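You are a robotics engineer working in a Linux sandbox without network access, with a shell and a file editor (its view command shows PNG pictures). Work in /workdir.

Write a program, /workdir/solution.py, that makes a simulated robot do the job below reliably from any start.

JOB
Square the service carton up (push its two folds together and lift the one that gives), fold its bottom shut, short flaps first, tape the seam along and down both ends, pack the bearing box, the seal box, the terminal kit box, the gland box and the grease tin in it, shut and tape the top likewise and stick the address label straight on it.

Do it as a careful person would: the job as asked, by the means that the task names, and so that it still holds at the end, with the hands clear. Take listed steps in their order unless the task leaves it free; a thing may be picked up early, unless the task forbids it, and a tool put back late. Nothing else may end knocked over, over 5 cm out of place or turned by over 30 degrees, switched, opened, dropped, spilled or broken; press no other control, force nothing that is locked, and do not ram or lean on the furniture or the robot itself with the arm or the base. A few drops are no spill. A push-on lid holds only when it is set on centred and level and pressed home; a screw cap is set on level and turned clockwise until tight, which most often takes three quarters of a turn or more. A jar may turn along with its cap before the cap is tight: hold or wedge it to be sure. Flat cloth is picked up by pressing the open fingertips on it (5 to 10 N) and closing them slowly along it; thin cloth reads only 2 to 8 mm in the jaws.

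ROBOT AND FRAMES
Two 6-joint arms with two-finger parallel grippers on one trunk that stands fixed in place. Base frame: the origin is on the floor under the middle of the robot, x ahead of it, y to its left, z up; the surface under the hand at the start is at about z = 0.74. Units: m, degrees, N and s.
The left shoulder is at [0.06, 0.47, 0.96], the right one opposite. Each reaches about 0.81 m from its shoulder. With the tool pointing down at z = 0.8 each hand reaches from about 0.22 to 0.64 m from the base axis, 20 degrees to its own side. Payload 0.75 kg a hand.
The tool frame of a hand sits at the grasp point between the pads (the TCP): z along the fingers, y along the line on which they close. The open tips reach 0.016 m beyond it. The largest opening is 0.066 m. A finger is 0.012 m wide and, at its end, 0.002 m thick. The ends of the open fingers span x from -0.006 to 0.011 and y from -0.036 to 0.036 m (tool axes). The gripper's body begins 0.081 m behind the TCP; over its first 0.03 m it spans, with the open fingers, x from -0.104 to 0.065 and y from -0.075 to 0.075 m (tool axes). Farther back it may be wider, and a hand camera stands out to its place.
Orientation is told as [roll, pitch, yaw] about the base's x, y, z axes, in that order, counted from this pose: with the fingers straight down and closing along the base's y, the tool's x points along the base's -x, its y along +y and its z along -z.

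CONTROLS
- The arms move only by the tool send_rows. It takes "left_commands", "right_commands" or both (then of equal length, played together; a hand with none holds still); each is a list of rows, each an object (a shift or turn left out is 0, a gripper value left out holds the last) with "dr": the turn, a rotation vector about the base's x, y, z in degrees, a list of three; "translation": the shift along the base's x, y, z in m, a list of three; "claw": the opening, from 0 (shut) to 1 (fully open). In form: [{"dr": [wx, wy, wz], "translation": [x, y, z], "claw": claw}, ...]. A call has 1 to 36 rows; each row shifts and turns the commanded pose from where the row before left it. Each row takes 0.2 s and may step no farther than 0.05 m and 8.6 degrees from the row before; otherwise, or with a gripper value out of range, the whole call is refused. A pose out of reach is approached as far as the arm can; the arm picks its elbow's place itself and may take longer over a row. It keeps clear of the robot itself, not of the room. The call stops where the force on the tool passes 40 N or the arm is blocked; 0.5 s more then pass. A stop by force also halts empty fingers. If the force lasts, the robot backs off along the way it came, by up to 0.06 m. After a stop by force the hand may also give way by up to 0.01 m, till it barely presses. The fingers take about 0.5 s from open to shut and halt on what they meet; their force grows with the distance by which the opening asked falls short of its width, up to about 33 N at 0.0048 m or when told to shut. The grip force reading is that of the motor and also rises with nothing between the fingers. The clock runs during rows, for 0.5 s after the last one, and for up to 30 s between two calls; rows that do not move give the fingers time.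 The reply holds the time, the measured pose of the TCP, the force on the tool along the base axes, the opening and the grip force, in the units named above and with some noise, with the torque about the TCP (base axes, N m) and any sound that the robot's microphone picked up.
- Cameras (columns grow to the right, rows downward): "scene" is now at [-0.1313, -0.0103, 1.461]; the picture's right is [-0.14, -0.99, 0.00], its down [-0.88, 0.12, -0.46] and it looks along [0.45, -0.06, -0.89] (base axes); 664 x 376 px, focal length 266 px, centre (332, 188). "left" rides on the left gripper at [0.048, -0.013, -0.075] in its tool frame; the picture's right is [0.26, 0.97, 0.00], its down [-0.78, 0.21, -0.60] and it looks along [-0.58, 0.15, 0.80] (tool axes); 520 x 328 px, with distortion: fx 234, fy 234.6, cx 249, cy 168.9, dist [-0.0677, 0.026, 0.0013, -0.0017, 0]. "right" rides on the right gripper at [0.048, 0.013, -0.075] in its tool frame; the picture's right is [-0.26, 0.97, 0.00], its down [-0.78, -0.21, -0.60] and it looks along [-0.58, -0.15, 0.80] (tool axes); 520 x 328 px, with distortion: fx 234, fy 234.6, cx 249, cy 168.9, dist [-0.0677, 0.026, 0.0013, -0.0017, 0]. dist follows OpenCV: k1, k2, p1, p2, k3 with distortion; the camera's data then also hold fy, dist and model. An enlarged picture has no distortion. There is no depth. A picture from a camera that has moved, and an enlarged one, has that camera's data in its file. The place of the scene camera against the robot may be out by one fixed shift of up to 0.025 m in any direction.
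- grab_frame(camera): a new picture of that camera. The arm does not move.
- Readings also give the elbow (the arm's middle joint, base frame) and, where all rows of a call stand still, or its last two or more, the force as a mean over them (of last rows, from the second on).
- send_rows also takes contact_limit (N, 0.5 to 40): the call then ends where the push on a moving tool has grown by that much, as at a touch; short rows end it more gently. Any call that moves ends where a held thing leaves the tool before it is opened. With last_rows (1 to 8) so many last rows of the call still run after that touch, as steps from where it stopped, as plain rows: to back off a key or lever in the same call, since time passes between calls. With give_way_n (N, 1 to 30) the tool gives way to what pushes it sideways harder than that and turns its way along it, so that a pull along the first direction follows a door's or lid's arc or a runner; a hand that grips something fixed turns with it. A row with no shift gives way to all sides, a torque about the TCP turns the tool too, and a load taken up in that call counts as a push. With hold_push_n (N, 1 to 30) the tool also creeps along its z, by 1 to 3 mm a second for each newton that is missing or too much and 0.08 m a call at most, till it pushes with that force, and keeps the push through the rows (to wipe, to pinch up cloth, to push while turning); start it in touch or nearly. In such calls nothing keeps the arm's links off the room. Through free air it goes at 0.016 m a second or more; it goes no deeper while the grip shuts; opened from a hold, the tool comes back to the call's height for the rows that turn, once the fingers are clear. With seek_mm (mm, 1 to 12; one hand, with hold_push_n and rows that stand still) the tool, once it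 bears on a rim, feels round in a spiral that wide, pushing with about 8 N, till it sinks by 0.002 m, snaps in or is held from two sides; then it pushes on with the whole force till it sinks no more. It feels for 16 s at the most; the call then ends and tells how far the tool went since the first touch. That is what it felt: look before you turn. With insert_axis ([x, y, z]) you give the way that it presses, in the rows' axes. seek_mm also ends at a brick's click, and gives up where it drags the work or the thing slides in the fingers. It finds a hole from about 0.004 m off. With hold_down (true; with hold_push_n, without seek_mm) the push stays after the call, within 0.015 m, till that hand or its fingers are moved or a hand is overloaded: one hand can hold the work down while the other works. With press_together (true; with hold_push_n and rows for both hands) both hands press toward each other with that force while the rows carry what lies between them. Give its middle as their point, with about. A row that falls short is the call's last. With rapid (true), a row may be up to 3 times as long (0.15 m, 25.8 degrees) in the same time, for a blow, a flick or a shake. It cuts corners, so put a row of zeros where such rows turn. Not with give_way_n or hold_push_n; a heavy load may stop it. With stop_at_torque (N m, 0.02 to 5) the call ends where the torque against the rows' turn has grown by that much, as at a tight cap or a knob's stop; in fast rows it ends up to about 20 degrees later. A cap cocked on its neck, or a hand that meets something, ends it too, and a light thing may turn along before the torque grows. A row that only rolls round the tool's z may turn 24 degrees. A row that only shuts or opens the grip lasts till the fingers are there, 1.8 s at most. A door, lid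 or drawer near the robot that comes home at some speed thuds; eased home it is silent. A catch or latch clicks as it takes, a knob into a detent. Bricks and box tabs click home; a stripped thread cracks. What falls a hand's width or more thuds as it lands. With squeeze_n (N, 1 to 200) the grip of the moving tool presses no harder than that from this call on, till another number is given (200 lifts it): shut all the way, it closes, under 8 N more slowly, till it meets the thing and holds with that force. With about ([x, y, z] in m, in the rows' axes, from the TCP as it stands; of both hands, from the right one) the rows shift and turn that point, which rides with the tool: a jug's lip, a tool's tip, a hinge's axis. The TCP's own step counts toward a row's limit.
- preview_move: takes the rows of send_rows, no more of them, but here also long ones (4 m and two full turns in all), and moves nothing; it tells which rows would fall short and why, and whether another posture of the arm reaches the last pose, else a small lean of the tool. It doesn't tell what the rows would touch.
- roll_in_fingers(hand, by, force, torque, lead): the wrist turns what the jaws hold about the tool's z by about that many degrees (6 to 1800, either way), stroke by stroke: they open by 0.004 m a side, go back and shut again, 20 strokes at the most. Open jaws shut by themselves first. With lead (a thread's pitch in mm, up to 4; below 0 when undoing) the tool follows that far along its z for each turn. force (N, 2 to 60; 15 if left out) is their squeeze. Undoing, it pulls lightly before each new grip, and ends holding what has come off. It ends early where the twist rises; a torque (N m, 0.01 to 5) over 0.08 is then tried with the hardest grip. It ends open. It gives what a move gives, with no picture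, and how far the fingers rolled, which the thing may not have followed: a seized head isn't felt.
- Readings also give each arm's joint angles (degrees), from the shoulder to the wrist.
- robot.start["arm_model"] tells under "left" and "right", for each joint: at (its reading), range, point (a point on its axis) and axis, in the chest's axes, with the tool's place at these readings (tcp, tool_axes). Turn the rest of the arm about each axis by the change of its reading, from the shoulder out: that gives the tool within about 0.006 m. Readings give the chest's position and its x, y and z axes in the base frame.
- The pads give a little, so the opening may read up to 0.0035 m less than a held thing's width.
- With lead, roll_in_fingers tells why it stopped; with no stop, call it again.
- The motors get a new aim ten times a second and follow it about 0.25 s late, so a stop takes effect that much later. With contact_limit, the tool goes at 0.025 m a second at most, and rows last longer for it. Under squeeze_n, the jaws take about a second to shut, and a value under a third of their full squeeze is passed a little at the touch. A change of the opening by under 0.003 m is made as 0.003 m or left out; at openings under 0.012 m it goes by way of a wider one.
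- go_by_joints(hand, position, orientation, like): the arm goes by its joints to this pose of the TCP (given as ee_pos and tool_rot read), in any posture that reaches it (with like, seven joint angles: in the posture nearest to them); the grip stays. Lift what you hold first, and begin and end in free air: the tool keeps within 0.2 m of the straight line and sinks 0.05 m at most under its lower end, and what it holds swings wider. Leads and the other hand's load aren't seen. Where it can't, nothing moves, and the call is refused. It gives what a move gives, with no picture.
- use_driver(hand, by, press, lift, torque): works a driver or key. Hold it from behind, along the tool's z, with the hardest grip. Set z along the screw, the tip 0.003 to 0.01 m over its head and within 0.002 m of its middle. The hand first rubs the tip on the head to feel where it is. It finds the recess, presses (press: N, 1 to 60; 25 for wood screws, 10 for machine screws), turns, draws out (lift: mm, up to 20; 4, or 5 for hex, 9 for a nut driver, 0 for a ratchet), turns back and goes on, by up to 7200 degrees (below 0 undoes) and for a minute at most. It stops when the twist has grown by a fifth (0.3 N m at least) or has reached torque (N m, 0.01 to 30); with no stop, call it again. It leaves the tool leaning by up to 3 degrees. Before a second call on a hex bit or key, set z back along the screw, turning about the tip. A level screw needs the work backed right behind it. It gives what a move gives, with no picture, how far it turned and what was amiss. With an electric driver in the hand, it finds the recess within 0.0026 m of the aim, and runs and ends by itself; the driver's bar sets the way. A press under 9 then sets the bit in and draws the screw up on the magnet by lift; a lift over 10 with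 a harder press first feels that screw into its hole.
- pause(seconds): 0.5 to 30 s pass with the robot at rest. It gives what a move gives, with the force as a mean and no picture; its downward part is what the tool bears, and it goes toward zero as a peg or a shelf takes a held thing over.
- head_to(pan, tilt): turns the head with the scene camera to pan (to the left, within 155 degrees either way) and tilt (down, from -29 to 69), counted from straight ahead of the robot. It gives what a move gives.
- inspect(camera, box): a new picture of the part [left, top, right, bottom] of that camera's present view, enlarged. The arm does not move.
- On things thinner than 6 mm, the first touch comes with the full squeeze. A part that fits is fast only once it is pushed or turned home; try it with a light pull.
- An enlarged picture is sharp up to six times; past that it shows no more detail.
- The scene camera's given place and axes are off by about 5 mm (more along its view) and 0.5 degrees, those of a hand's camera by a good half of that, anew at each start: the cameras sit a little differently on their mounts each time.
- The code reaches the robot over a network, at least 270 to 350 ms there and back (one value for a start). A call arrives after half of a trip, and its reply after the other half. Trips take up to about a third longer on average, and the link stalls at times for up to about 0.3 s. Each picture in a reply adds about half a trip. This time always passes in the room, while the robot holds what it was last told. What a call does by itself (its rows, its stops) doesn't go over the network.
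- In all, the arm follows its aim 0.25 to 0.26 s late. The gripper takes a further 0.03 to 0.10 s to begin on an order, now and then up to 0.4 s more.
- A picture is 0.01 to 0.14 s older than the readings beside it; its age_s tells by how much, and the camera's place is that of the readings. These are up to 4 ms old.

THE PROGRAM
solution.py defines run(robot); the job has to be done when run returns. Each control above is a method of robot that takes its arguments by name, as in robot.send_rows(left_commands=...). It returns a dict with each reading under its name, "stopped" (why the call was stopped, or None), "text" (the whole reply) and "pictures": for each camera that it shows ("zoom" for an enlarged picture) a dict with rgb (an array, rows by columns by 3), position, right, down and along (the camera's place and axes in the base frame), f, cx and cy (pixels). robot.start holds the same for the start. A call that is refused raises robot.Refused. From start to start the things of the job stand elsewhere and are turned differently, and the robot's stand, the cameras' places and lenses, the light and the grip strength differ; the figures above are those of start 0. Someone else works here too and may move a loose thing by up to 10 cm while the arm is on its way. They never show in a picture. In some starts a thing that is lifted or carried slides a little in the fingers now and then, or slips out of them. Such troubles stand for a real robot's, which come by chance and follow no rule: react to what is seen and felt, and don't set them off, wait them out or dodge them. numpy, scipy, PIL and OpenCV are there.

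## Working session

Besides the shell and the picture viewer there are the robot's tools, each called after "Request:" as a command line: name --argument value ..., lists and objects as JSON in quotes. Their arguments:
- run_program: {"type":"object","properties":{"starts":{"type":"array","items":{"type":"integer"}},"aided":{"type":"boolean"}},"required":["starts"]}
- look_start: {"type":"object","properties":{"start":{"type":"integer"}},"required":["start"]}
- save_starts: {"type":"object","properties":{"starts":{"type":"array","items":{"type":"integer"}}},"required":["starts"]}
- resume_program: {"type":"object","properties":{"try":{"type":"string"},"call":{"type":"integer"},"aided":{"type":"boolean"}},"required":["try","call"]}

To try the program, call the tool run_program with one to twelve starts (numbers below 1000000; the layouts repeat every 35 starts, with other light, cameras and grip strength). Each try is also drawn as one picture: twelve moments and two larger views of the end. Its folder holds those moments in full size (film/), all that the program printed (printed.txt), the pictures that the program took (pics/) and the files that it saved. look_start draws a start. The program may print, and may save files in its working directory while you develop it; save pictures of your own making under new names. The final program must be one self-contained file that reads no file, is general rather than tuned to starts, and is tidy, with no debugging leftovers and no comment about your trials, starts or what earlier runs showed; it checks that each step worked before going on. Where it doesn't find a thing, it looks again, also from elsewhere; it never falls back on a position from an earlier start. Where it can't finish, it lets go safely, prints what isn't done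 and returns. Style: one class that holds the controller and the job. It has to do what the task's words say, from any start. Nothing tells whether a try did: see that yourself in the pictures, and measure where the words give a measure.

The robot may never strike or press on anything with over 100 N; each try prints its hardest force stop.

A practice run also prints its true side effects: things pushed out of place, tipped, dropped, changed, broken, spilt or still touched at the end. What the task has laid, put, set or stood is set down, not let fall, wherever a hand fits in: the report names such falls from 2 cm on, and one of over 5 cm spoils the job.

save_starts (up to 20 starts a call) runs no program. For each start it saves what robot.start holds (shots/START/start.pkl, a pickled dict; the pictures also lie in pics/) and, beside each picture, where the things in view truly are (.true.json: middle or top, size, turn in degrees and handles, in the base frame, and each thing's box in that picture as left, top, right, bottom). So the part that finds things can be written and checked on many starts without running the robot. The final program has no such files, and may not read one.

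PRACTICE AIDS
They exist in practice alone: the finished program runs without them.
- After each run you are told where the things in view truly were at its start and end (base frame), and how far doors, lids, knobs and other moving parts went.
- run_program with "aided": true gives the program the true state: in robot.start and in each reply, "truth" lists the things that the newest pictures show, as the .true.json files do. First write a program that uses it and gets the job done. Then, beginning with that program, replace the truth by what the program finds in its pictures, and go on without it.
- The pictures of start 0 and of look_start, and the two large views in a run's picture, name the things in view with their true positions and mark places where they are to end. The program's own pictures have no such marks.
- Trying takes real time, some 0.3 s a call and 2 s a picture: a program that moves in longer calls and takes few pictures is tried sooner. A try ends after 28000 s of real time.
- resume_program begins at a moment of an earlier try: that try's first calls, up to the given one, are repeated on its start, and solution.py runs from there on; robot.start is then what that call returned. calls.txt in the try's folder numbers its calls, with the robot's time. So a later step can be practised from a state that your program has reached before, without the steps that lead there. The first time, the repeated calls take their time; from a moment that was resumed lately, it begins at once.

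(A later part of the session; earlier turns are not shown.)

```bash
cd /workdir && cat src/40_tape.py src/60_close.py src/90_run.py
```

```text
    # ---- The tape gun ----

    def with_gun(self, point, rotation, force=ZERO, part=ROLLER):
        """The right hand's waypoint that has a part of the gun at `point`."""
        origin, axes = self.gun_in_hand
        return at(point, rotation @ axes.T, force, origin + axes @ part)

    def gun_raising(self, lift=0.):
        """The gun's way from lying to upright. Its heel stays on the bench at first, or it would droop in the fingers."""
        heel, yaw = placed([GUN_HEEL], self.gun_place)[0], self.gun_place[2]
        upright = self.with_gun(vec(.43, -.38, BENCH + .08), gun_rotation(self.site[2], 75))
        return [self.with_gun(heel - X * pull + Z * lift * roll / 60, gun_rotation(yaw - turn, pitch, roll), part=GUN_HEEL)
                for pull, turn, pitch, roll in ((0, 0, 0, 10), (0, 0, 6, 20), (.01, 3, 11, 35), (.03, 8, 15, 48), (.05, 15, 20, 60))
                ] + [upright]

    def take_gun(self):
        """Takes it with the wrist bent back and the hand turned round, as only so no joint meets its end along the seam."""
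        def over(place, height=.07):
            return at(placed([GUN_GRIP], place)[0], gun_rotation(place[2], 0, 10) @ aim(180), offset=Z * height)

        self.flip_wrist(RIGHT)
        self.gun_place = self.reach_over(RIGHT, GUN, over)
        self.move(right=over(self.gun_place, .04), claw=.6)
        self.settle(RIGHT)
        self.move(right=over(self.gun_place, .001), speed=.05)
        self.settle(RIGHT)
        self.grip(0, RIGHT)
        self.note('gun gripped', self.opening(RIGHT), at=spot(self.gun_place))  #dev
        self.gun_in_hand = -aim(180) @ GUN_GRIP, aim(180)
        self.load[RIGHT] = 2, ZERO
        *on_bench, upright = self.gun_raising()
        self.move(right=on_bench, turning=25)
        self.load[RIGHT] = 3.9, vec(.078, -.018, 0)
        self.move(right=upright, turning=25, rest=3)
        self.measure_gun((.004, .001, .003, 2, 8, 2))

    def measure_gun(self, doubt=(.001, .0005, .001, .5, 3, 2)):
        """Sees how the gun sits in the fingers."""
        view, (point, rotation), (origin, axes) = self.look(RIGHT), self.pose(RIGHT), self.gun_in_hand

        def model(values):
            turned = axes @ spin(values[3:])
            self.gun_in_hand = origin + axes @ (GUN_GRIP + values[:3]) - turned @ GUN_GRIP, turned
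            return [point + (self.gun_in_hand[0] + part @ turned.T) @ rotation.T for part in GUN.outline], [view]

        values = fit_outline(model, np.zeros(6), vec(doubt), WARM, 45)
        shape, _ = model(values)
        self.working_point[RIGHT] = self.gun_in_hand[0] + self.gun_in_hand[1] @ ROLLER
        self.drawn('tape gun', [view], shape, values, confirmed(view, shape, WARM))  #dev

    def roller_push(self, way):
        """How hard the roller presses this way, from the torque on the wrist's last joint, which has little friction."""
        rotation, (weight, centre) = self.pose(RIGHT)[1], self.load[RIGHT]
        torque = self.reading['right_moment'] + np.cross(rotation @ centre, Z * weight)
        return torque @ rotation[:, 2] / (np.cross(way, rotation @ self.working_point[RIGHT]) @ rotation[:, 2])

    def put_gun_back(self):
        upright, *on_bench = self.gun_raising(.012)[::-1]
        self.move(right=[shifted(upright, Z * .1), upright], turning=25)
        self.move(right=on_bench[0], turning=25)
        self.load[RIGHT] = 2, ZERO
        self.move(right=on_bench[1:], turning=25)
        self.load[RIGHT], self.working_point[RIGHT] = (0, ZERO), ZERO
        self.shift(right=-Z * .005, speed=.03)
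        self.grip(.6, RIGHT)
        self.shift(right=-self.goal[RIGHT][1] @ Z * .08)
        self.flip_wrist(RIGHT)

    def tape_seam(self):
        """Rolls the tape up the far end, along the seam and down the near end, and cuts it there."""
        turn, end = rz(self.carton[2]), .124 + ROLLER_RADIUS

        def roller(u, height, pitch, force=ZERO, by=ZERO):
            point = spot(self.carton, self.rim + .002) + turn @ (vec(u, 0, height) + by)
            return self.with_gun(point, gun_rotation(self.carton[2], pitch), turn @ force)

        def roll(way, stations, force, depth=0., keep=True):
            """The gun yields in the fingers, so the depth that keeps the roller on a wall is felt on the way."""
            for station in stations:
                self.move(right=roller(*station, way * force, way * depth), speed=.03, turning=15, rows=3, rest=2)
                self.settle(RIGHT, rounds=1, along=(Y, Z) if way[0] else [Y])
                self.roller('roll', depth, self.roller_push(turn @ way))  #dev
                if keep:
                    depth = np.clip(depth + np.clip(force - self.roller_push(turn @ way), -2, 2) * .0025, -.01, .015)
            return depth

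        def round_edge(*stations):
            self.trim[RIGHT] = np.zeros(6)
            self.move(right=[roller(*station) for station in stations], speed=.03, turning=15, rest=2)
            self.measure_gun()
            self.move(right=roller(*stations[-1]))
            self.settle(RIGHT)
            self.roller('edge')  #dev

        def beside_seam(height, press=0.):
            return self.on_carton(vec(0, .06, self.rim + .002 + height), aim(-90, 45), -Z * press)

        self.move(right=[roller(.17, .03, 100, by=-Y * .16), roller(.17, 0, 105), roller(end + .012, -.05, 120)])
        round_edge((end + .006, -.052, 120))
        depth = roll(-X, [(end, height, 120) for height in (-.052, -.052, -.052, -.04, -.025, -.012)], 4.2)
        for height in np.arange(-.002, .03, .008):
            roll(-X, [(end, height, 118)], 4.2, depth, keep=False)
            if height > 0 and self.roller_push(turn @ -X) < 2.5:
                break
        round_edge((.112, max(height, .02), 110), (.108, .018, 105))
        roll(-Z, [(u, ROLLER_RADIUS, 100) for u in (.108, .085, .062, .04)], 6, keep=False)
        self.shift(left=Z * .025)
        self.move([shifted(self.goal[LEFT], turn @ vec(-.04, .09, .03)), beside_seam(.04), beside_seam(.012)])
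        self.move(beside_seam(0, 12), rows=4)
        self.note('side')  #dev
        self.measure_gun()
        roll(-Z, [(u, ROLLER_RADIUS, pitch) for u, pitch in
                  ((.01, 86), (-.02, 70), (-.05, 55), (-.08, 42), (-.1, 34), (-.116, 28))], 6, keep=False)
        round_edge((.008 - end, .016, 24), (-.007 - end, .008, 20), (-.007 - end, -.016, 18))
        depth = roll(X, [(-end, *station) for station in [(-.016, 18)] * 3 + [(-.026, 21), (-.036, 24), (-.046, 27)]], 4.2)
        roll(X, [(-end, -.044, pitch) for pitch in (36, 45, 53, 61)], 4, depth / 2, keep=False)
        self.move(right=roller(-end - .03, -.04, 55), speed=.03)
        self.roller('away')  #dev
        self.move(right=[roller(-end - .03, .04, 55), roller(-end, .04, 65, by=-Y * .16)])
        self.shift(left=Z * .05)
        self.park(LEFT)
        self.note('taped')  #dev

    # ---- Closing and labelling ----

    def close_front_flap(self):
        """Turns the carton to where both hands reach its short flaps, and bends the front flap upright again."""
        self.take_long_flaps(self.find_open()[2])
        self.bend_front_flap((-30, -15, 0), 1)
        self.slide_to(self.site + TOP_SITE)
        self.bend_front_flap((10, 20), 2)
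        self.leave_long_flaps()
        self.find_standing(0, 0, 6)

    def fold_short_top_flaps(self):
        self.fold_short_flaps(146)
        self.find_standing(90, 0, 5)

    def turn_back(self):
        self.take_long_flaps(0)
        self.slide_to(self.site)
        self.leave_long_flaps()
        self.find_standing(90, 0, 5)

    # ---- The job ----

    def steps(self):
        return [('find the carton', self.calibrate),
                ('square the carton up', self.square_up),
                ('stand it bottom up', self.stand_up),
                ('fold the short bottom flaps', self.fold_short_bottom_flaps),
                ('turn it lengthwise', self.turn_lengthwise),
                ('fold the long bottom flaps', self.fold_long_flaps),
                ('hold the bottom shut', self.hold_flaps),
                ('take the tape gun', self.take_gun),
                ('tape the bottom', self.tape_seam),
                ('put the tape gun back', self.put_gun_back),
                ('turn the carton over', self.turn_over),
                ('open it', self.open_front_flap),
                ('pack the bearing box', self.pack_bearings),
                ('pack the seal box', self.pack_seals),
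                ('pack the terminal kit box', self.pack_terminals),
                ('pack the gland box', self.pack_glands),
                ('pack the grease tin', self.pack_tin),
                ('bend the front flap up again', self.close_front_flap),
                ('fold the short top flaps', self.fold_short_top_flaps),
                ('turn the carton back', self.turn_back),
                ('fold the long top flaps', self.fold_long_flaps),
                ('hold the top shut', self.hold_flaps),
                ('take the tape gun again', self.take_gun),
                ('tape the top', self.tape_seam),
                ('put the tape gun back again', self.put_gun_back)]
```

```bash
cd /workdir && cat src/50_pack.py
```

```text
    # ---- Turning over and packing ----

    def turn_over(self):
        """Pinches the carton between one fingertip of each hand, turns it straight and rolls it over in two goes."""
        def pinching(place, height, roll, gap=0., push=13.):
            turn = rz(place[2])
            return [at(spot(place, height) + turn @ Y * SIDE[hand] * (.089 + gap),
                       turn @ spin(Y * roll) @ aim(-90 * SIDE[hand], 52, -90 * SIDE[hand]),
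                       turn @ Y * -SIDE[hand] * push * (gap == 0), vec(0, -SIDE[hand] * OPENING / 2, .016)) for hand in HANDS]

        def both(*stages, **options):
            self.move(*map(list, zip(*(pinching(*stage) for stage in stages))), **options)

        def carry(start, before, end, after, first, last):
            top = max(before, after) + .01 + (last - first) * .0006
            self.travel(*pinching(start, .23, first, .03), claw=1)
            both((start, before, first, .02), speed=.1)
            self.settle(*HANDS)
            both((start, before, first, 0, 0), (start, before, first), rows=4, speed=.04)
            self.note('pinched', self.carton_point(LEFT, vec(0, -.033, .016)), self.carton_point(RIGHT, vec(0, .033, .016)))  #dev
            both((start, top, first), (end, top, first), speed=.06, turning=20)
            self.note('lifted')  #dev
            both(*((end, top, roll) for roll in np.linspace(first, last, 10)), turning=20)
            self.note('rolled')  #dev
            both((end, after + .012, last), speed=.06)
            both((end, after - .003, last), speed=.02)
            self.note('down')  #dev
            both((end, after, last, 0, 0), (end, after + .005, last, .02), (end, .23, last * .5, .03), rows=3, speed=.1)

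        self.find_standing(90, 90, 3)
        square = SITE * (1, 1, 0)
        carry(self.carton, .123, square, .123, 0, 0)
        carry(square, .123, square + X * .027, .124, -48, 42)
        carry(square, .124, square, RIM_ON_FLAPS / 2, -48, 42)
        self.carton, self.rim = square, RIM_ON_BOTTOM
        self.find_standing(0, 0, 6)

    def by_flap(self, hand, angle=0., radius=.059, press=0.):
        """The waypoint from which a hand grips the long top flap on its side."""
        rotation = spin(X * SIDE[hand] * angle) @ aim(0, 20 * (hand == LEFT))
        return shifted(self.on_flap(Y * SIDE[hand], angle, rotation, radius, 0, aside=X * -.02 * SIDE[hand]), force=-Z * press)

    def take_long_flaps(self, front):
        self.travel(self.by_flap(LEFT, 0, .12), shifted(self.by_flap(RIGHT, front, .12), Z * abs(front) * .001), claw=.6)
        self.move(right=self.by_flap(RIGHT, front, .12))
        self.settle(*HANDS)
        self.move(self.by_flap(LEFT), self.by_flap(RIGHT, front), speed=.06)
        self.settle(*HANDS)
        self.grip(0, *HANDS)
        self.note('gripped', self.opening(LEFT), self.opening(RIGHT))  #dev

    def slide_to(self, place):
        start = self.carton
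        stages = []
        for share in np.linspace(0, 1, 9)[1:]:
            self.carton = start + (place - start) * share
            stages.append([self.by_flap(hand) for hand in HANDS])
        self.move(*map(list, zip(*stages)), speed=.04, turning=15)
        self.note('slid')  #dev

    def bend_front_flap(self, angles, seconds):
        self.move(self.by_flap(LEFT, press=4), [self.by_flap(RIGHT, angle) for angle in angles], turning=20)
        self.call('pause', seconds=seconds)
        self.note('bent')  #dev

    def leave_long_flaps(self, front=0, hands=HANDS):
        angles = {LEFT: 0, RIGHT: front}
        self.move(**{hand: self.by_flap(hand, angles[hand]) for hand in hands}, turning=20)
        self.grip(.6, *hands)
        self.move(**{hand: self.by_flap(hand, angles[hand], .12) for hand in hands}, speed=.1)
        self.shift(**{hand: Z * abs(angles[hand]) * .001 for hand in hands})

    def find_open(self, hands=HANDS):
        return self.find_carton(lambda flaps: standing_carton(self.rim, flaps), (0, 0, AJAR, 0), [8] * 4, hands)

    def open_front_flap(self):
        """Slides the carton to where the left hand reaches all of it, and bends the front flap out of that hand's way.

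        The right hand keeps its hold on that flap, to steady the carton.
        """
        self.survey(LEFT, [])
        self.survey(RIGHT, [])
        outline = block(np.linspace(-.124, .124, 9), np.linspace(-.13, .089, 8), [0])
        place = self.free_place(vec(.35, -.01, 25), outline, .025, self.obstacles.values(),
                                (np.arange(0, .05, .01), np.arange(-.05, .08, .01)))
        self.log('packing site', place)  #dev
        self.take_long_flaps(0)
        self.slide_to(place)
        self.bend_front_flap(np.arange(0, -76, -15), 10)
        self.bend_front_flap([AJAR], 1)
        self.leave_long_flaps(hands=[LEFT])

    def above(self, hand, waypoint):
        """Over a waypoint, high enough to clear the carton, and as much nearer to the shoulder as that takes."""
        raised = shifted(waypoint, Z * (.97 - lowest(waypoint)))
        inward = unit((shoulder(hand) - raised[0]) * (1, 1, 0))
        return next(pose for pose in (shifted(raised, inward * step / 100) for step in range(40)) if stretch(hand, pose) < .55)

    def in_the_way(self, item):
        return [obstacle for name, obstacle in self.obstacles.items() if name != item.name] + [
            (self.carton, vec(.248, .178, .187)), (moved(self.carton, y=-.12), vec(.24, .06, .165))]

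    def grasp_pose(self, item, place, grasp, back=0.):
        heading = rz(place[2] + grasp.turn)
        return at(spot(place, item.size[2] - .013 - abs(grasp.roll) * .0002) + heading @ X * grasp.slide,
                  heading @ rz(grasp.skew) @ spin(X * grasp.roll) @ aim(0, grasp.lean), offset=TIP + Z * back)

    def best_grasp(self, hand, item, leans, askew):
        """The reachable grasp with most room for the hand, and that room."""
        place, obstacles, points = self.places[item.name], self.in_the_way(item), hand_points(item.size[0] + .01)
        turns = range(90, 450, 15 if item is TIN else 90 if item is BEARINGS else 180)
        options = [(-1, 0, None)]
        for grasp in map(Grasp._make, product(turns, leans, *[(-20, 0, 20) if askew else [0]] * 2, (-.012, 0, .012) if askew else [0])):
            poses = [self.grasp_pose(item, place, grasp, back) for back in (0, .045)]
            way = poses + [self.above(hand, poses[1])]
            if all(self.reachable(hand, pose) for pose in way) and np.ptp([self.joints(hand, pose) for pose in way], 0).max() < 80:
                cloud = np.concatenate([pose[0] + points @ pose[1].T for pose in poses])
                room = min(clearance(cloud, obstacles), cloud[:, 2].min() - BENCH, .01)
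                strain = (abs(grasp.lean - leans[0]) / 2 + abs(grasp.skew) + 2 * abs(grasp.roll) + abs(grasp.slide) * 1000
                          + abs(self.joints(hand, poses[0])[5]) / 30)
                options.append((room - strain / 10000, room, grasp))
        return max(options)[1:]

    def pick_up(self, hand, item, grasp):
        """Gives the height at which the hand has lifted the item."""
        place, width = self.places[item.name], item.size[0]
        hover = self.grasp_pose(item, place, grasp, .045)
        self.travel(**{hand: self.above(hand, hover)}, claw=1)
        self.move(**{hand: hover}, rest=3)
        place, match = self.locate_print(self.look(hand), item, place)
        self.log('over', item.name, grasp, place, match, self.thing(item.name))  #dev
        if match < .7:
            raise Trouble(f'the {item.name} is not where it was')
        self.working_point[hand] = TIP
        self.move(**{hand: self.grasp_pose(item, place, grasp, .024)}, speed=.06,
                  claw=1 if grasp.skew or grasp.roll else min(1, (width + .012) / OPENING))
        self.settle(hand)
        self.move(**{hand: self.grasp_pose(item, place, grasp)}, speed=.04)
        self.settle(hand, rounds=1)
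        self.grip(0, hand)
        self.note('gripped', self.opening(hand), at=spot(place), radius=.1)  #dev
        if abs(self.opening(hand) - width + .001) > .005:
            raise Trouble(f'the {item.name} is not in the fingers')
        point, rotation = self.grasp_pose(item, place, grasp._replace(skew=0))[:2]
        self.in_hand = (spot(place, item.size[2]) - point) @ rotation, rotation.T @ rz(place[2])
        self.load[hand] = 1, ZERO
        self.shift(**{hand: Z * .05}, speed=.06)
        self.move(**{hand: self.above(hand, self.goal[hand])})

    def measure_held(self, hand, item):
        """Sees how the item sits in the fingers."""
        view, (point, rotation), (origin, axes) = self.look(hand), self.pose(hand), self.in_hand

        def held(values):
            return values[:3] + spin(values[3:]) @ origin, spin(values[3:]) @ axes

        values, match = fit_print(view, item, lambda values: (point + rotation @ held(values)[0], rotation @ held(values)[1]),
                                  vec(.004, .002, .003, 4, 6, 3))
        self.log('held', values, match, self.opening(hand), self.thing(item.name))  #dev
        if match > .7:
            self.in_hand = held(values)
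        elif self.opening(hand) < item.size[0] - .01:
            raise Trouble(f'the {item.name} has slipped out of the fingers')

    def set_down(self, hand, item, route):
        """Lowers the item along the route until it is borne, and lets go of it."""
        self.move(**{hand: route}, speed=.08)
        self.settle(hand)
        self.shift(**{hand: -Z * .012}, speed=.04)
        self.load[hand] = 0, ZERO
        self.feel(hand, step=.003, lag=.003)
        self.grip(min(1, (item.size[0] + .01) / OPENING), hand)
        self.note('set', at=self.goal[hand][0], radius=.12)  #dev

    def bring_nearer(self, hand, item):
        """Moves an item that the hand cannot take as it has to go into the carton to a better place."""
        room, grasp = self.best_grasp(hand, item, (20, 10, 0, 30, 40, 50), True)
        if grasp is None:
            raise Trouble(f'the {item.name} is out of reach')
        place = self.free_place(vec(.44, .28 * SIDE[hand], 0), drum(0, 0, .04, [0]), .04, self.in_the_way(item),
                                (np.arange(self.site[0] - .49, .07, .02), np.arange(-.16, .21, .02)))
        self.pick_up(hand, item, grasp)
        rotation = rz(bearing(spot(place) - shoulder(hand))) @ spin(X * grasp.roll / 2) @ aim(0, grasp.lean)
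        over = at(spot(place, item.size[2] + .025), rotation, offset=self.in_hand[0])
        self.travel(**{hand: self.above(hand, over)})
        self.set_down(hand, item, [over])
        self.move(**{hand: [shifted(self.goal[hand], Z * .04), self.above(hand, over)]})

    def pack(self, hand, item, u, w, heading, lean):
        """Puts an item on the carton's floor, with the fingers set so that the hand fits in, and gives the way out."""
        def over(height, more_lean=0.):
            return self.on_carton(vec(u, w, FLOOR + item.size[2] + height), aim(heading, lean + more_lean), offset=self.in_hand[0])

        for _ in range(3):
            self.survey(hand, [item])
            room, grasp = self.best_grasp(hand, item, lean + vec(0, -5, 5, -10, 10), False)
            self.log('room', room, grasp)  #dev
            if grasp and room > .003:
                break
            self.bring_nearer(hand, item)
        else:
            raise Trouble(f'there is no room to take the {item.name}')
        self.find_open([LEFT] if hand == LEFT else HANDS)
        self.pick_up(hand, item, grasp)
        top = self.above(hand, over(.1, 8))
        self.travel(**{hand: top}, rest=3)
        self.measure_held(hand, item)
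        self.set_down(hand, item, [over(.15, 5), over(.1), over(.022)])
        self.packed.append(item.name)
        del self.obstacles[item.name]
        return [over(.1), over(.15, 5), top]

    def pack_bearings(self):
        """They go to the back, to leave room in front, and the hand can only push them there."""
        def tips(w, height, lean):
            return self.on_carton(vec(.042, w, height), aim(-90, lean))

        self.pack(LEFT, BEARINGS, .042, -.022, -90, 16)
        self.shift(left=Z * .028, speed=.06)
        self.move(tips(-.066, .058, 25), claw=0, speed=.06)
        self.settle(LEFT)
        self.move([tips(-.066, .027, 25), tips(-.03, .027, 16), tips(-.002, .027, 7)], speed=.03)
        self.note('pushed', self.thing(BEARINGS.name), radius=.12)  #dev
        self.move([tips(-.035, .04, 17), tips(-.04, .15, 22), self.above(LEFT, tips(-.04, .15, 28))], speed=.08)

    def pack_seals(self):
        """They are low enough for the short flap to pass over them, so the back of a finger pushes them to the end."""
        def tips(u, height):
            return self.on_carton(vec(u, -.04, height), aim(-90, 20))

        way_out = self.pack(LEFT, SEALS, -.028, -.04, -90, 21)
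        self.shift(left=Z * .026, speed=.06)
        self.move(tips(.036, .046), claw=1, speed=.06)
        self.settle(LEFT)
        self.move([tips(.036, .02), tips(-.03, .022)], speed=.03)
        self.note('pushed', self.thing(SEALS.name), radius=.12)  #dev
        self.move([tips(-.02, .04)] + way_out, speed=.08)

    def pack_terminals(self):
        self.move(self.pack(LEFT, TERMINALS, -.02, -.04, -90, 21), speed=.08)

    def pack_glands(self):
        self.move(self.pack(LEFT, GLANDS, .042, -.044, -90, 22), speed=.08)

    def pack_tin(self):
        self.leave_long_flaps(AJAR, [RIGHT])
        self.move(right=self.pack(RIGHT, TIN, -.021, .04, 110, 36), speed=.08)
```

```bash
cd /workdir && cat dev/wrap.py dev/go.py dev/x4.py dev/last.sh dev/ed.py dev/build.sh
```

```text
import sys; sys.path.insert(0,'/workdir/dev')
import harness, pickle, os, time, traceback
np.set_printoptions(precision=3,suppress=True,linewidth=250)
def fmt(a):
    if isinstance(a,dict): return ' '.join(f'{k}:{fmt(v)}' for k,v in a.items())
    if isinstance(a,(np.ndarray,list,tuple)): return '['+' '.join(fmt(x) for x in np.ravel(a))+']'
    if isinstance(a,(float,np.floating)): return f'{a*1e3:.0f}m' if 0<abs(a)<1.3 and a!=1 else f'{a:.1f}'.replace('.0','')
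    return str(a)
class Dev(Packer):
    out=None; truth={}; pictures=True; folder='.'
    def log(s,*a):
        if Dev.out and s.robot.n>=s.robot._quiet: print(f'[{s.robot.n}]',*map(fmt,a),file=Dev.out,flush=True)
    def call(s,control,**kw):
        r=Packer.call(s,control,**kw)
        for t in r.get('truth') or []: Dev.truth[t['name'].replace('service carton','c').strip()]=t
        if r.get('heard'): s.log('heard',r['heard'])
        if r['stopped'] or 'out of reach' in r['text']: s.log('STOP',r['stopped'],[l for l in r['text'].split('\n') if 'reach' in l or 'clear' in l][:2])
        return r
    def state(s):
        o=[]; T=Dev.truth
        if 'c' in T:
            c=T['c']; up=c['tilt']>45 and 'c inside' in T
            o.append(fmt(vec(*(T['c inside']['top'] if up else c['centre']),(T['c inside'] if up else c)['yaw'],c['tilt'])))
        return ' '.join(o+sorted(''.join(w[0] for w in n.split()[1:3])+f"={t['now']:.0f}" for n,t in T.items() if n.startswith('c ') and 'now' in t and n not in('c back wall','c left wall') and abs(t['now'])>1))
    def note(s,*a,picture=True,at=None,radius=.22):
        if picture and Dev.pictures: s.zoom(spot(s.carton,.1) if at is None else at,radius)
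        s.log(*a,'| lag',*[' '.join('%.0f'%x for x in s.lag(h)*1e3)+';' for h in HANDS],*(['|',s.state()] if picture else []))
    def thing(s,name):
        t=Dev.truth.get(name) or Dev.truth.get('red '+name); return t and vec(*t['centre'],t['yaw'],t['tilt'])
    def drawn(s,name,views,shape,*a):
        s.log(name,*a,'|',s.state() if name=='carton' else s.thing(name))
        if not Dev.out or s.robot.n<s.robot._quiet: return
        ims=[]
        for v in views:
            im=np.nan_to_num(v['rgb'])[:,:,::-1].astype('u1').copy(); px=project(v,np.concatenate(shape))
            for rim in silhouette(px,shape,im.shape[:2])[1]: cv2.polylines(im,[(px[rim]*16).astype('i4')],True,(255,0,255),1,cv2.LINE_AA,4)
            ims.append(cv2.resize(im,(int(im.shape[1]*328/im.shape[0]),328)))
        cv2.imwrite(f"{Dev.folder}/fit_{s.robot.n:04d}_{name.split()[0]}.png",np.hstack(ims))
def drive(robot,replay=None,first=0,upto=0,last=99,quiet=None):
    "first: step to begin with, from the checkpoint of the try 'replay'; calls up to 'upto' are replayed"
    R=harness.Rec(robot,replay,upto); R._quiet=upto if quiet is None else quiet; s=Dev(R)
    if replay:
        d=harness.rundir(replay); ck=pickle.load(open(d+'/check.pkl','rb')); n,state,Dev.truth=pickle.loads(ck[first]); s.__dict__.update(state); R.n=n
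        ck={k:v for k,v in ck.items() if k<=first}
        for e in R._log[1:n+1]: R._w(e)
    else: ck={}
    drive.R=R; drive.s=s; steps=s.steps()
    s.bend={h:int(s.bend[h]) for h in HANDS}
    for i,(name,step) in list(enumerate(steps))+[(len(steps),('end',None))]:
        if i<first: continue
        ck[i]=pickle.dumps((R.n,{k:v for k,v in s.__dict__.items() if k!='robot'},Dev.truth))
        if robot: pickle.dump(ck,open('check.pkl','wb'))
        if i>last or not step: break
        s.log('STEP',i,name,'t',s.reading['t'])
        try: step()
        except Trouble as e:
            s.log('TROUBLE',e,traceback.format_exc().split('\n')[3:12:2] if 0 else [f.lineno for f in traceback.extract_tb(e.__traceback__)]); print('TROUBLE',name,e)
            if robot: s.snap('scene')
            return
    s.log('END t',s.reading['t'])
def rollernote(s,*a,picture=True):
    "roller in carton axes: by the program, by the truth"
    turn=rz(s.carton[2]); p,R=s.pose(RIGHT); o,A=s.gun_in_hand; G=R@A; mine=(p+R@(o+A@ROLLER)-spot(s.carton,s.rim))@turn
    keep=s.reading['right_moment']
    if picture: s.zoom(p+R@(o+A@vec(-.08,.02,.029)),.14)
    s.reading['right_moment']=keep
    t=Dev.truth.get('red tape gun'); g=turn.T@G; out=['mine',mine,'p%.0f'%np.degrees(np.arctan2(-g[2,0],g[0,0]))]
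    if picture and t:
        C=vec(t['centre']); d=vec(t['handles'][0])-C; c=Dev.truth.get('c inside') or {'top':s.carton,'yaw':s.carton[2]}; e=d@turn; pitch=np.degrees(np.arctan2(e[2],-e[0]))+10.3
        gy=np.cross(G[:,2],-unit(d)); gy=unit(gy*.984-unit(d)*.178); r=(C-1.51*d-.0767*gy-vec(*c['top'][:2],BENCH+s.rim))@rz(s.carton[2]+wrap(c['yaw']-s.carton[2],180))
        out+=['true',r,'p%.0f'%pitch,vec(*c['top'][:2],c['yaw'])]
    s.log(*a,*out,'lag',s.lag(RIGHT)@turn,'F%.0f'%np.linalg.norm(s.reading['right_ft_force']),'op%.1f'%(s.opening(RIGHT)*1e3))
Dev.roller=rollernote
"""go.py [try first_step [max_call]] [-l last_step] [-x extra.py]: writes solution.py; with a try, finds the call to resume from."""
import sys,os,subprocess
sys.path.insert(0,'/workdir/dev'); import harness
a=sys.argv[1:]; opt=lambda k,d:(a.pop(a.index(k)+1),a.remove(k))[0] if k in a else d
last=int(opt('-l',99)); extra=opt('-x',None); show=opt('-s',None)
subprocess.run('/workdir/dev/build.sh'); src=open('/workdir/dev/job.py').read()+open('/workdir/dev/wrap.py').read()+(open(extra).read() if extra else '')
rep=None; first=upto=0
if a:
    rep=os.path.basename(harness.rundir(a[0])); first=int(a[1]); g={'__name__':'x'}; exec(compile(src,'solution','exec'),g)
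    if show: g['Dev'].out=sys.stdout; g['Dev'].folder='/workdir/dev/fits'; os.makedirs('/workdir/dev/fits',exist_ok=True)
    try: g['drive'](None,rep,first,int(a[2]) if len(a)>2 else 10**9,last,quiet=int(show or 0)); upto=g['drive'].R.n
    except harness.Mismatch as m: upto=m.args[0]; print(m.args)
    except AttributeError as e:
        if 'NoneType' not in str(e): raise
        upto=int(a[2])
    print('resume',rep,upto)
else: compile(src,'solution','exec')
if not show: open('/workdir/solution.py','w').write(src+f"\n\ndef run(robot):\n    Dev.out=open('dbg.txt','w'); drive(robot,{rep!r},{first},{upto},{last})\n")
def lab(s,*a,at=None,right=True):
    s.zoom(s.pose(LEFT)[0] if at is None else at,.1)
    if right: s.look(RIGHT)
    t=Dev.truth.get('address label'); s.log(*a,'lag',s.lag(LEFT),'op',s.opening(LEFT),'F',s.reading['left_ft_force'],'tip',s.pose(LEFT)[0]+s.pose(LEFT)[1]@TIP,'label',t and vec(*t['centre'],t['yaw'],t['tilt']),t and t['foot_top_z'],t and t['size'],{k:v for k,v in (t or {}).items() if k not in('centre','yaw','tilt','foot_top_z','size','name','box')})
def take_label(s):
    s.find_standing(90,90,3)
    s.survey(LEFT,[LABEL]); place=s.places[LABEL.name]
    s.travel(left=facing(LEFT,spot(moved(place,y=-.08),.25),spot(place,.075)),rest=3)
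    place,match=s.locate_print(s.look(LEFT),LABEL,place); s.log('label',place,match,s.thing(LABEL.name))
    s.places[LABEL.name]=place
    s.flip_wrist(LEFT)
    def pinch(y,h=0.,lean=70): return at(spot(moved(place,y=y),.075+h),aim(place[2]+90,lean,-90))
    s.travel(left=pinch(-.09,.08),right=facing(RIGHT,vec(.5,-.1,.95),spot(place,.09)),claw={LEFT:.5})
    s.working_point[LEFT]=TIP
    s.move(pinch(-.075)); s.settle(LEFT); lab(s,'before')
    s.move(pinch(-.043),speed=.04); s.settle(LEFT); lab(s,'in'); s.look(LEFT)
    s.grip(0,LEFT); lab(s,'shut'); s.look(LEFT)
    for d in (.015,.03,.05,.07,.1,.14):
        s.move(pinch(-.043+.3*min(d,.09),.7*d),speed=.03); lab(s,'peel',d)
    s.look(LEFT)
old=Dev.steps
Dev.steps=lambda s: old(s)+[('label',lambda: take_label(s))]
#!/bin/bash
# last.sh [npics] [cols] [scale] [lines] [try]: the newest try's log, and a montage of its last pictures
d=$(ls -d /workdir/runs/${5}*/ | sort -V | tail -1); echo $d
tail -n ${4:-40} $d/dbg.txt | cut -c1-260
[ "${1:-6}" != 0 ] && python3 /workdir/dev/mont.py /workdir/dev/v.png ${2:-3} ${3:-0.8} $(ls $d/pics/*.png | sort -V | tail -${1:-6})
true
"sub(a,b): replaces a unique text in src/*.py; between(a,b,new): from a up to b. Failures are reported, the rest goes on."
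import glob
def _file(a,files):
    hit=[f for f in files or sorted(glob.glob('/workdir/src/*.py')) if a in open(f).read()]
    if len(hit)!=1 or open(hit[0]).read().count(a)!=1: print('FAILED',len(hit),repr(a[:90])); return None
    return hit[0]
def sub(a,b,f=None):
    f=_file(a,f and [f])
    if f: s=open(f).read(); open(f,'w').write(s.replace(a,b))
def between(a,b,new,f=None):
    f=_file(a,f and [f])
    if f: s=open(f).read(); i=s.index(a); j=s.index(b,i) if b else len(s); open(f,'w').write(s[:i]+new+s[j:])
#!/bin/bash
cat /workdir/src/*.py > /workdir/dev/job.py
```

```bash
cd /workdir && tail -n 22 runs/091_start21/dbg.txt | cut -c1-330; cat dev/t_lab.py; cat dev/dry.py; ls -la --time-style=full-iso runs/090_start21 | head -20; ls -d --full-time -l runs/08[5-9]* runs/09*
```

```text
[872] STEP 25 label t 1660.5
[876] carton [390m -59m -24.6 90 90.2 88.6 90.4] [760m 800m 814m] | [393m -59m 748m 155 90] bb=90 bt=90 fb=90 ft=90 lb=90 lt=90 rb=90 rt=90 rw=89
[878]   seen address label 907m [589m 286m 270.7] [590m 280m 815m -90 0]
[878]   roll [483m 521m 0] 847m [450m -615m 764m -90 0]
[880] label [586m 280m 270.5] 892m [590m 280m 815m -90 0]
[888] before lag [-0m -0m 1m] op 33m F [1 -1.7 4.1] tip [511m 279m 814m] label [590m 280m 815m -90 0] [814m 816m] [76m 114m 0] 
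[893] in lag [-1m -0m 0m] op 33m F [-4.9 800m 3.7] tip [545m 280m 815m] label [590m 280m 815m -90 0] [814m 816m] [76m 114m 0] 
[897] shut lag [-3m 0m -6m] op 0m F [-11.7 5.8 12.9] tip [547m 279m 821m] label [591m 280m 821m -89 0] [815m 827m] [76m 114m 0] 
[901] peel 15m lag [1m -0m 2m] op 0 F [-4.6 300m -6.9] tip [547m 280m 823m] label [592m 280m 822m -89 0] [815m 829m] [76m 114m 0] 
[904] peel 30m lag [-0m -2m 2m] op 0 F [-1.6 1.4 -8] tip [553m 281m 834m] label [597m 282m 827m -89 13] [815m 840m] [76m 114m 0] 
[907] peel 50m lag [-1m -2m 2m] op 0 F [-800m 400m -8.1] tip [560m 282m 848m] label [602m 282m 834m -89 21] [815m 854m] [76m 114m 0] 
[910] peel 70m lag [-1m -1m 2m] op 0 F [-1200m -600m -7.8] tip [565m 281m 862m] label [604m 281m 841m -90 31] [815m 868m] [76m 114m 0] 
[913] peel 100m lag [-0m -1m 2m] op 0 F [-800m 100m -9.2] tip [571m 280m 883m] label [608m 281m 860m -89 34] [830m 889m] [76m 114m 0] 
[916] peel 140m lag [-0m -2m 2m] op 0 F [1.5 -1000m -7.5] tip [570m 282m 911m] label [608m 282m 888m -89 35] [858m 917m] [76m 114m 0] 
[917] END t 1719.7
import sys; sys.path.insert(0,'/workdir/dev')
from dry import *
LT=layouts(); s=Dry(LT[21]); pts=hand_points(.04)
for roll in (90,-90):
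  for L in (50,60,70):
    for d in (0,20,30,40):
        rel=aim(0,L,roll); rel=spin(rel[:,1]*np.sign(rel[2,1])*-d)@rel
        worst=[(9,),(999,),(0,)]
        for n,T in LT.items():
            t=T['address label']; P=vec(*t['centre'][:2],t['yaw']); x0=T['service carton']['centre'][0]
            car=vec(max(.39,x0-.05),-.05,-25); obs=[(car,vec(.248,.178,.106)),(ZERO,vec(.36,1.6,.093))]
            for back in (0,.04):
                p=at(spot(moved(P,y=-.043-back),.075),rz(P[2]+90)@rel); c=p[0]+pts@p[1].T
                q=s.joints(LEFT,p); m=min(np.min(np.minimum(q-JOINT_LOW,JOINT_HIGH-q)),abs(q[4]))
                worst=[min(worst[0],(round(min(clearance(c,obs),c[:,2].min()-BENCH),3),n)),min(worst[1],(round(m) if m==m else -99,n)),max(worst[2],(round(stretch(LEFT,p),3),n))]
        s.carton=vec(.39,-.05,-25); p=s.on_carton(vec(-.045,-.043,.11),rel); q=s.joints(LEFT,p)
        print(roll,L,d,'clear',*worst[0],'margin',*worst[1],'stretch',*worst[2],'| lay %.3f'%stretch(LEFT,p),q.round())
"""Kinematic dry run: every step on a robot that follows exactly, over all known layouts; reports reach and joint margins."""
import sys,glob,json,subprocess; sys.path.insert(0,'/workdir/dev'); subprocess.run('/workdir/dev/build.sh')
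from job import *
np.set_printoptions(precision=3,suppress=True,linewidth=250)
import pickle
def layouts():
    out={}
    for s in range(25):
        T={}
        for f in glob.glob(f'/workdir/shots/{s}/pics/*.true.json'):
            j=json.load(open(f))
            for t in (j if isinstance(j,list) else j.get('things',j.get('truth'))): T[t['name']]=t
        if 'service carton' not in T and 'service carton inside' in T:
            t=T['service carton inside']; T['service carton']=dict(centre=vec(t['top'])+rz(t['yaw'])@Y*.045,yaw=t['yaw'])
        out[s]=T
    return out
class Dry(Packer):
    def __init__(s,T):
        class R: start={h+k:v for h in HANDS for k,v in(('_ee_pos',[.3,.3*SIDE[h],1.05]),('_tool_rot',[0,0,0]))}
        Packer.__init__(s,R); s.T=T; s.seen={}; s.step=''; s.pushed=dict.fromkeys(HANDS,ZERO); s.jaws=dict.fromkeys(HANDS,.066)
    def log(s,*a,**k):
        if a[0] in('packing site','site') or a[0]=='room' and (not a[2] or a[1]<.004): print(' ',s.n,s.step,*a)
    def note(s,*a,**k): pass
    drawn=roller=note
    def measure_gun(s,*a): pass
    def roller_push(s,w): return 2
    def reach_over(s,hand,thing,wp):
        p=s.where(thing); s.travel(**{hand:wp(p)}); return p
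    def where(s,thing):
        if thing is GUN:
            r=np.random.default_rng(s.n); yaw=r.uniform(-18,28); g=vec(r.uniform(.38,.53),r.uniform(-.52,-.36)); return vec(*(g-(rz(yaw)@GUN_GRIP)[:2]),yaw)
        t=s.T[thing.name]; return vec(*t['centre'][:2],t['yaw'])
    def call(s,*a,**k): return {}
    def pose(s,h): return s.goal[h][:2]
    def opening(s,h): return s.item.size[0] if s.step.startswith('pack') else .004
    def lead(s,h,w,way):
        q=s.joints(h,w); m=np.minimum(q-JOINT_LOW,JOINT_HIGH-q); m[4]=min(m[4],abs(q[4])); r=s.seen.setdefault((s.step,h),[0,999,0,0]); r[0]=max(r[0],stretch(h,w))
        if np.isnan(q).any(): raise Trouble(f'{h} out of reach {w[0]} {stretch(h,w):.3f}')
        if m.min()<r[1]: r[1:3]=m.min(),(m.argmin()+1)*np.sign(q[m.argmin()]-60)
        r[3]=max(r[3],(w[0]+HULL@w[1].T)[:,0].max()); return w[:2]
    def survey(s,hand,wanted):
        s.park(hand)
        for it in ([TIN] if hand==RIGHT else BOXES+[LABEL]):
            if it.name in s.packed: continue
            p=s.places.setdefault(it.name,s.where(it)); s.obstacles[it.name]=(moved(p,y=.026),FEEDER) if it is LABEL else (p,it.size)
        if 'parcel tape roll' in s.T and s.T['parcel tape roll']['centre'][1]>0: s.obstacles['roll']=s.where(SPARE_ROLL._replace(name='parcel tape roll')),vec(.1,.1,.048)
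    def look(s,c): return None
    def locate_print(s,v,it,p): s.item=it; return p,1
    def measure_held(s,*a): pass
    def thing(s,n): return None
    def set_down(s,hand,item,route):
        Packer.set_down(s,hand,item,route); p,R=s.goal[hand][:2]; o,A=s.in_hand; s.places[item.name]=vec(*(p+R@o)[:2],bearing((R@A)[:,0]))
    def send(s,ticks,claws,options):
        for h,st in ticks[-1].items(): s.goal[h],s.last_way[h],s.command[h]=st
    def settle(s,*a,**k): pass
    def feel(s,*a,**k): pass
    def find_carton(s,shape,guess,doubt,hands=HANDS): s.park(*hands); return vec(guess)
    def find_flat(s): t=s.T['service carton']; return vec(*t['centre'][:2],t['yaw'])
    def snap(s,*a): return None
    def zoom_box(s,*a): return None
    def fit_errors(s,p,v): return p,[1]
    def lag(s,h): return rz(s.carton[2])@X*-.007 if s.step.startswith('square') else ZERO
if __name__=='__main__':
    import importlib,os
    if os.path.exists('/workdir/dev/dry_more.py'): exec(open('/workdir/dev/dry_more.py').read())
    worst={}; only=[int(x) for x in sys.argv[2:]]; first=int(sys.argv[1]) if len(sys.argv)>1 else 0
    for n,T in layouts().items():
        if 'service carton' not in T or (only and n not in only): continue
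        s=Dry(T); s.n=n
        for i,(name,step) in enumerate(s.steps()):
            s.step=name
            try: step()
            except Trouble as e:
                import traceback; print(n,name,e,[f.lineno for f in traceback.extract_tb(e.__traceback__)][1:3]); break
        names=[x[0] for x in s.steps()]
        for k,r in s.seen.items():
            if names.index(k[0])<first: continue
            w=worst.setdefault(k,[(0,),(999,),(0,)]); w[0]=max(w[0],(round(r[0],3),n)); w[1]=min(w[1],(round(r[1]),int(r[2]),n)); w[2]=max(w[2],(round(r[3],2),n))
    for k,w in worst.items(): print(f'{k[0]:32}{k[1]:6}','stretch %.3f (%d)'%w[0],'margin %d q%d (%d)'%w[1],'x %.2f (%d)'%w[2])
total 177788
drwxr-xr-x   4 agent agent     4096 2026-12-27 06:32:39.902819396 +0000 .
drwxr-xr-x 102 agent agent     4096 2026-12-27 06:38:15.254804336 +0000 ..
-rw-r--r--   1 agent agent    19127 1970-01-01 00:00:00.000000000 +0000 calls.txt
-rw-r--r--   1 agent agent 85674633 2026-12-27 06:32:08.442820809 +0000 check.pkl
-rw-r--r--   1 agent agent    13250 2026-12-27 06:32:08.474820808 +0000 dbg.txt
drwxr-xr-x   2 agent agent     4096 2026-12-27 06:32:39.830819400 +0000 film
-rw-r--r--   1 agent agent  1393699 1970-01-01 00:00:00.000000000 +0000 film.png
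-rw-r--r--   1 agent agent   544998 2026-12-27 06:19:50.330853957 +0000 fit_0428_carton.png
-rw-r--r--   1 agent agent   543064 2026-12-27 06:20:55.710851021 +0000 fit_0462_carton.png
-rw-r--r--   1 agent agent   543288 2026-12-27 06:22:56.910845578 +0000 fit_0524_carton.png
-rw-r--r--   1 agent agent   540602 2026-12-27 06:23:53.054843056 +0000 fit_0554_carton.png
-rw-r--r--   1 agent agent   756966 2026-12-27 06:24:40.018840947 +0000 fit_0586_carton.png
-rw-r--r--   1 agent agent   765079 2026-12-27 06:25:11.210839547 +0000 fit_0613_carton.png
-rw-r--r--   1 agent agent   757059 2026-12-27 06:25:55.150837573 +0000 fit_0638_carton.png
-rw-r--r--   1 agent agent   745673 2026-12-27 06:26:54.282834918 +0000 fit_0677_carton.png
-rw-r--r--   1 agent agent   752690 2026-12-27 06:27:17.970833854 +0000 fit_0696_carton.png
-rw-r--r--   1 agent agent   741601 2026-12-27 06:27:51.846832333 +0000 fit_0726_carton.png
-rw-r--r--   1 agent agent   485312 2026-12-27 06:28:07.686831621 +0000 fit_0739_carton.png
-rw-r--r--   1 agent agent   226509 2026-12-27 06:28:15.190831284 +0000 fit_0743_tape.png
drwxr-xr-x 4 agent agent 4096 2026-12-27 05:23:52.235004765 +0000 runs/085_start21
drwxr-xr-x 4 agent agent 4096 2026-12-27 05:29:07.198990621 +0000 runs/086_start10
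drwxr-xr-x 4 agent agent 4096 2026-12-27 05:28:59.794990953 +0000 runs/086_start12
drwxr-xr-x 4 agent agent 4096 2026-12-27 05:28:48.714991451 +0000 runs/086_start14
drwxr-xr-x 4 agent agent 4096 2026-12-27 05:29:06.014990674 +0000 runs/086_start16
drwxr-xr-x 4 agent agent 4096 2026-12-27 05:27:01.606996261 +0000 runs/086_start22
drwxr-xr-x 4 agent agent 4096 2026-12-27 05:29:00.590990917 +0000 runs/086_start23
drwxr-xr-x 4 agent agent 4096 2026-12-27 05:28:38.934991890 +0000 runs/086_start3
drwxr-xr-x 4 agent agent 4096 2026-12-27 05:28:43.538991683 +0000 runs/086_start5
drwxr-xr-x 4 agent agent 4096 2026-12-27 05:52:00.538928945 +0000 runs/087_start21
drwxr-xr-x 4 agent agent 4096 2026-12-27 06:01:57.334902144 +0000 runs/088_start21
drwxr-xr-x 4 agent agent 4096 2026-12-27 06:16:48.002862145 +0000 runs/089_start21
drwxr-xr-x 4 agent agent 4096 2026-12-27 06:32:39.902819396 +0000 runs/090_start21
drwxr-xr-x 4 agent agent 4096 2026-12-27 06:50:01.662772612 +0000 runs/091_start21
```

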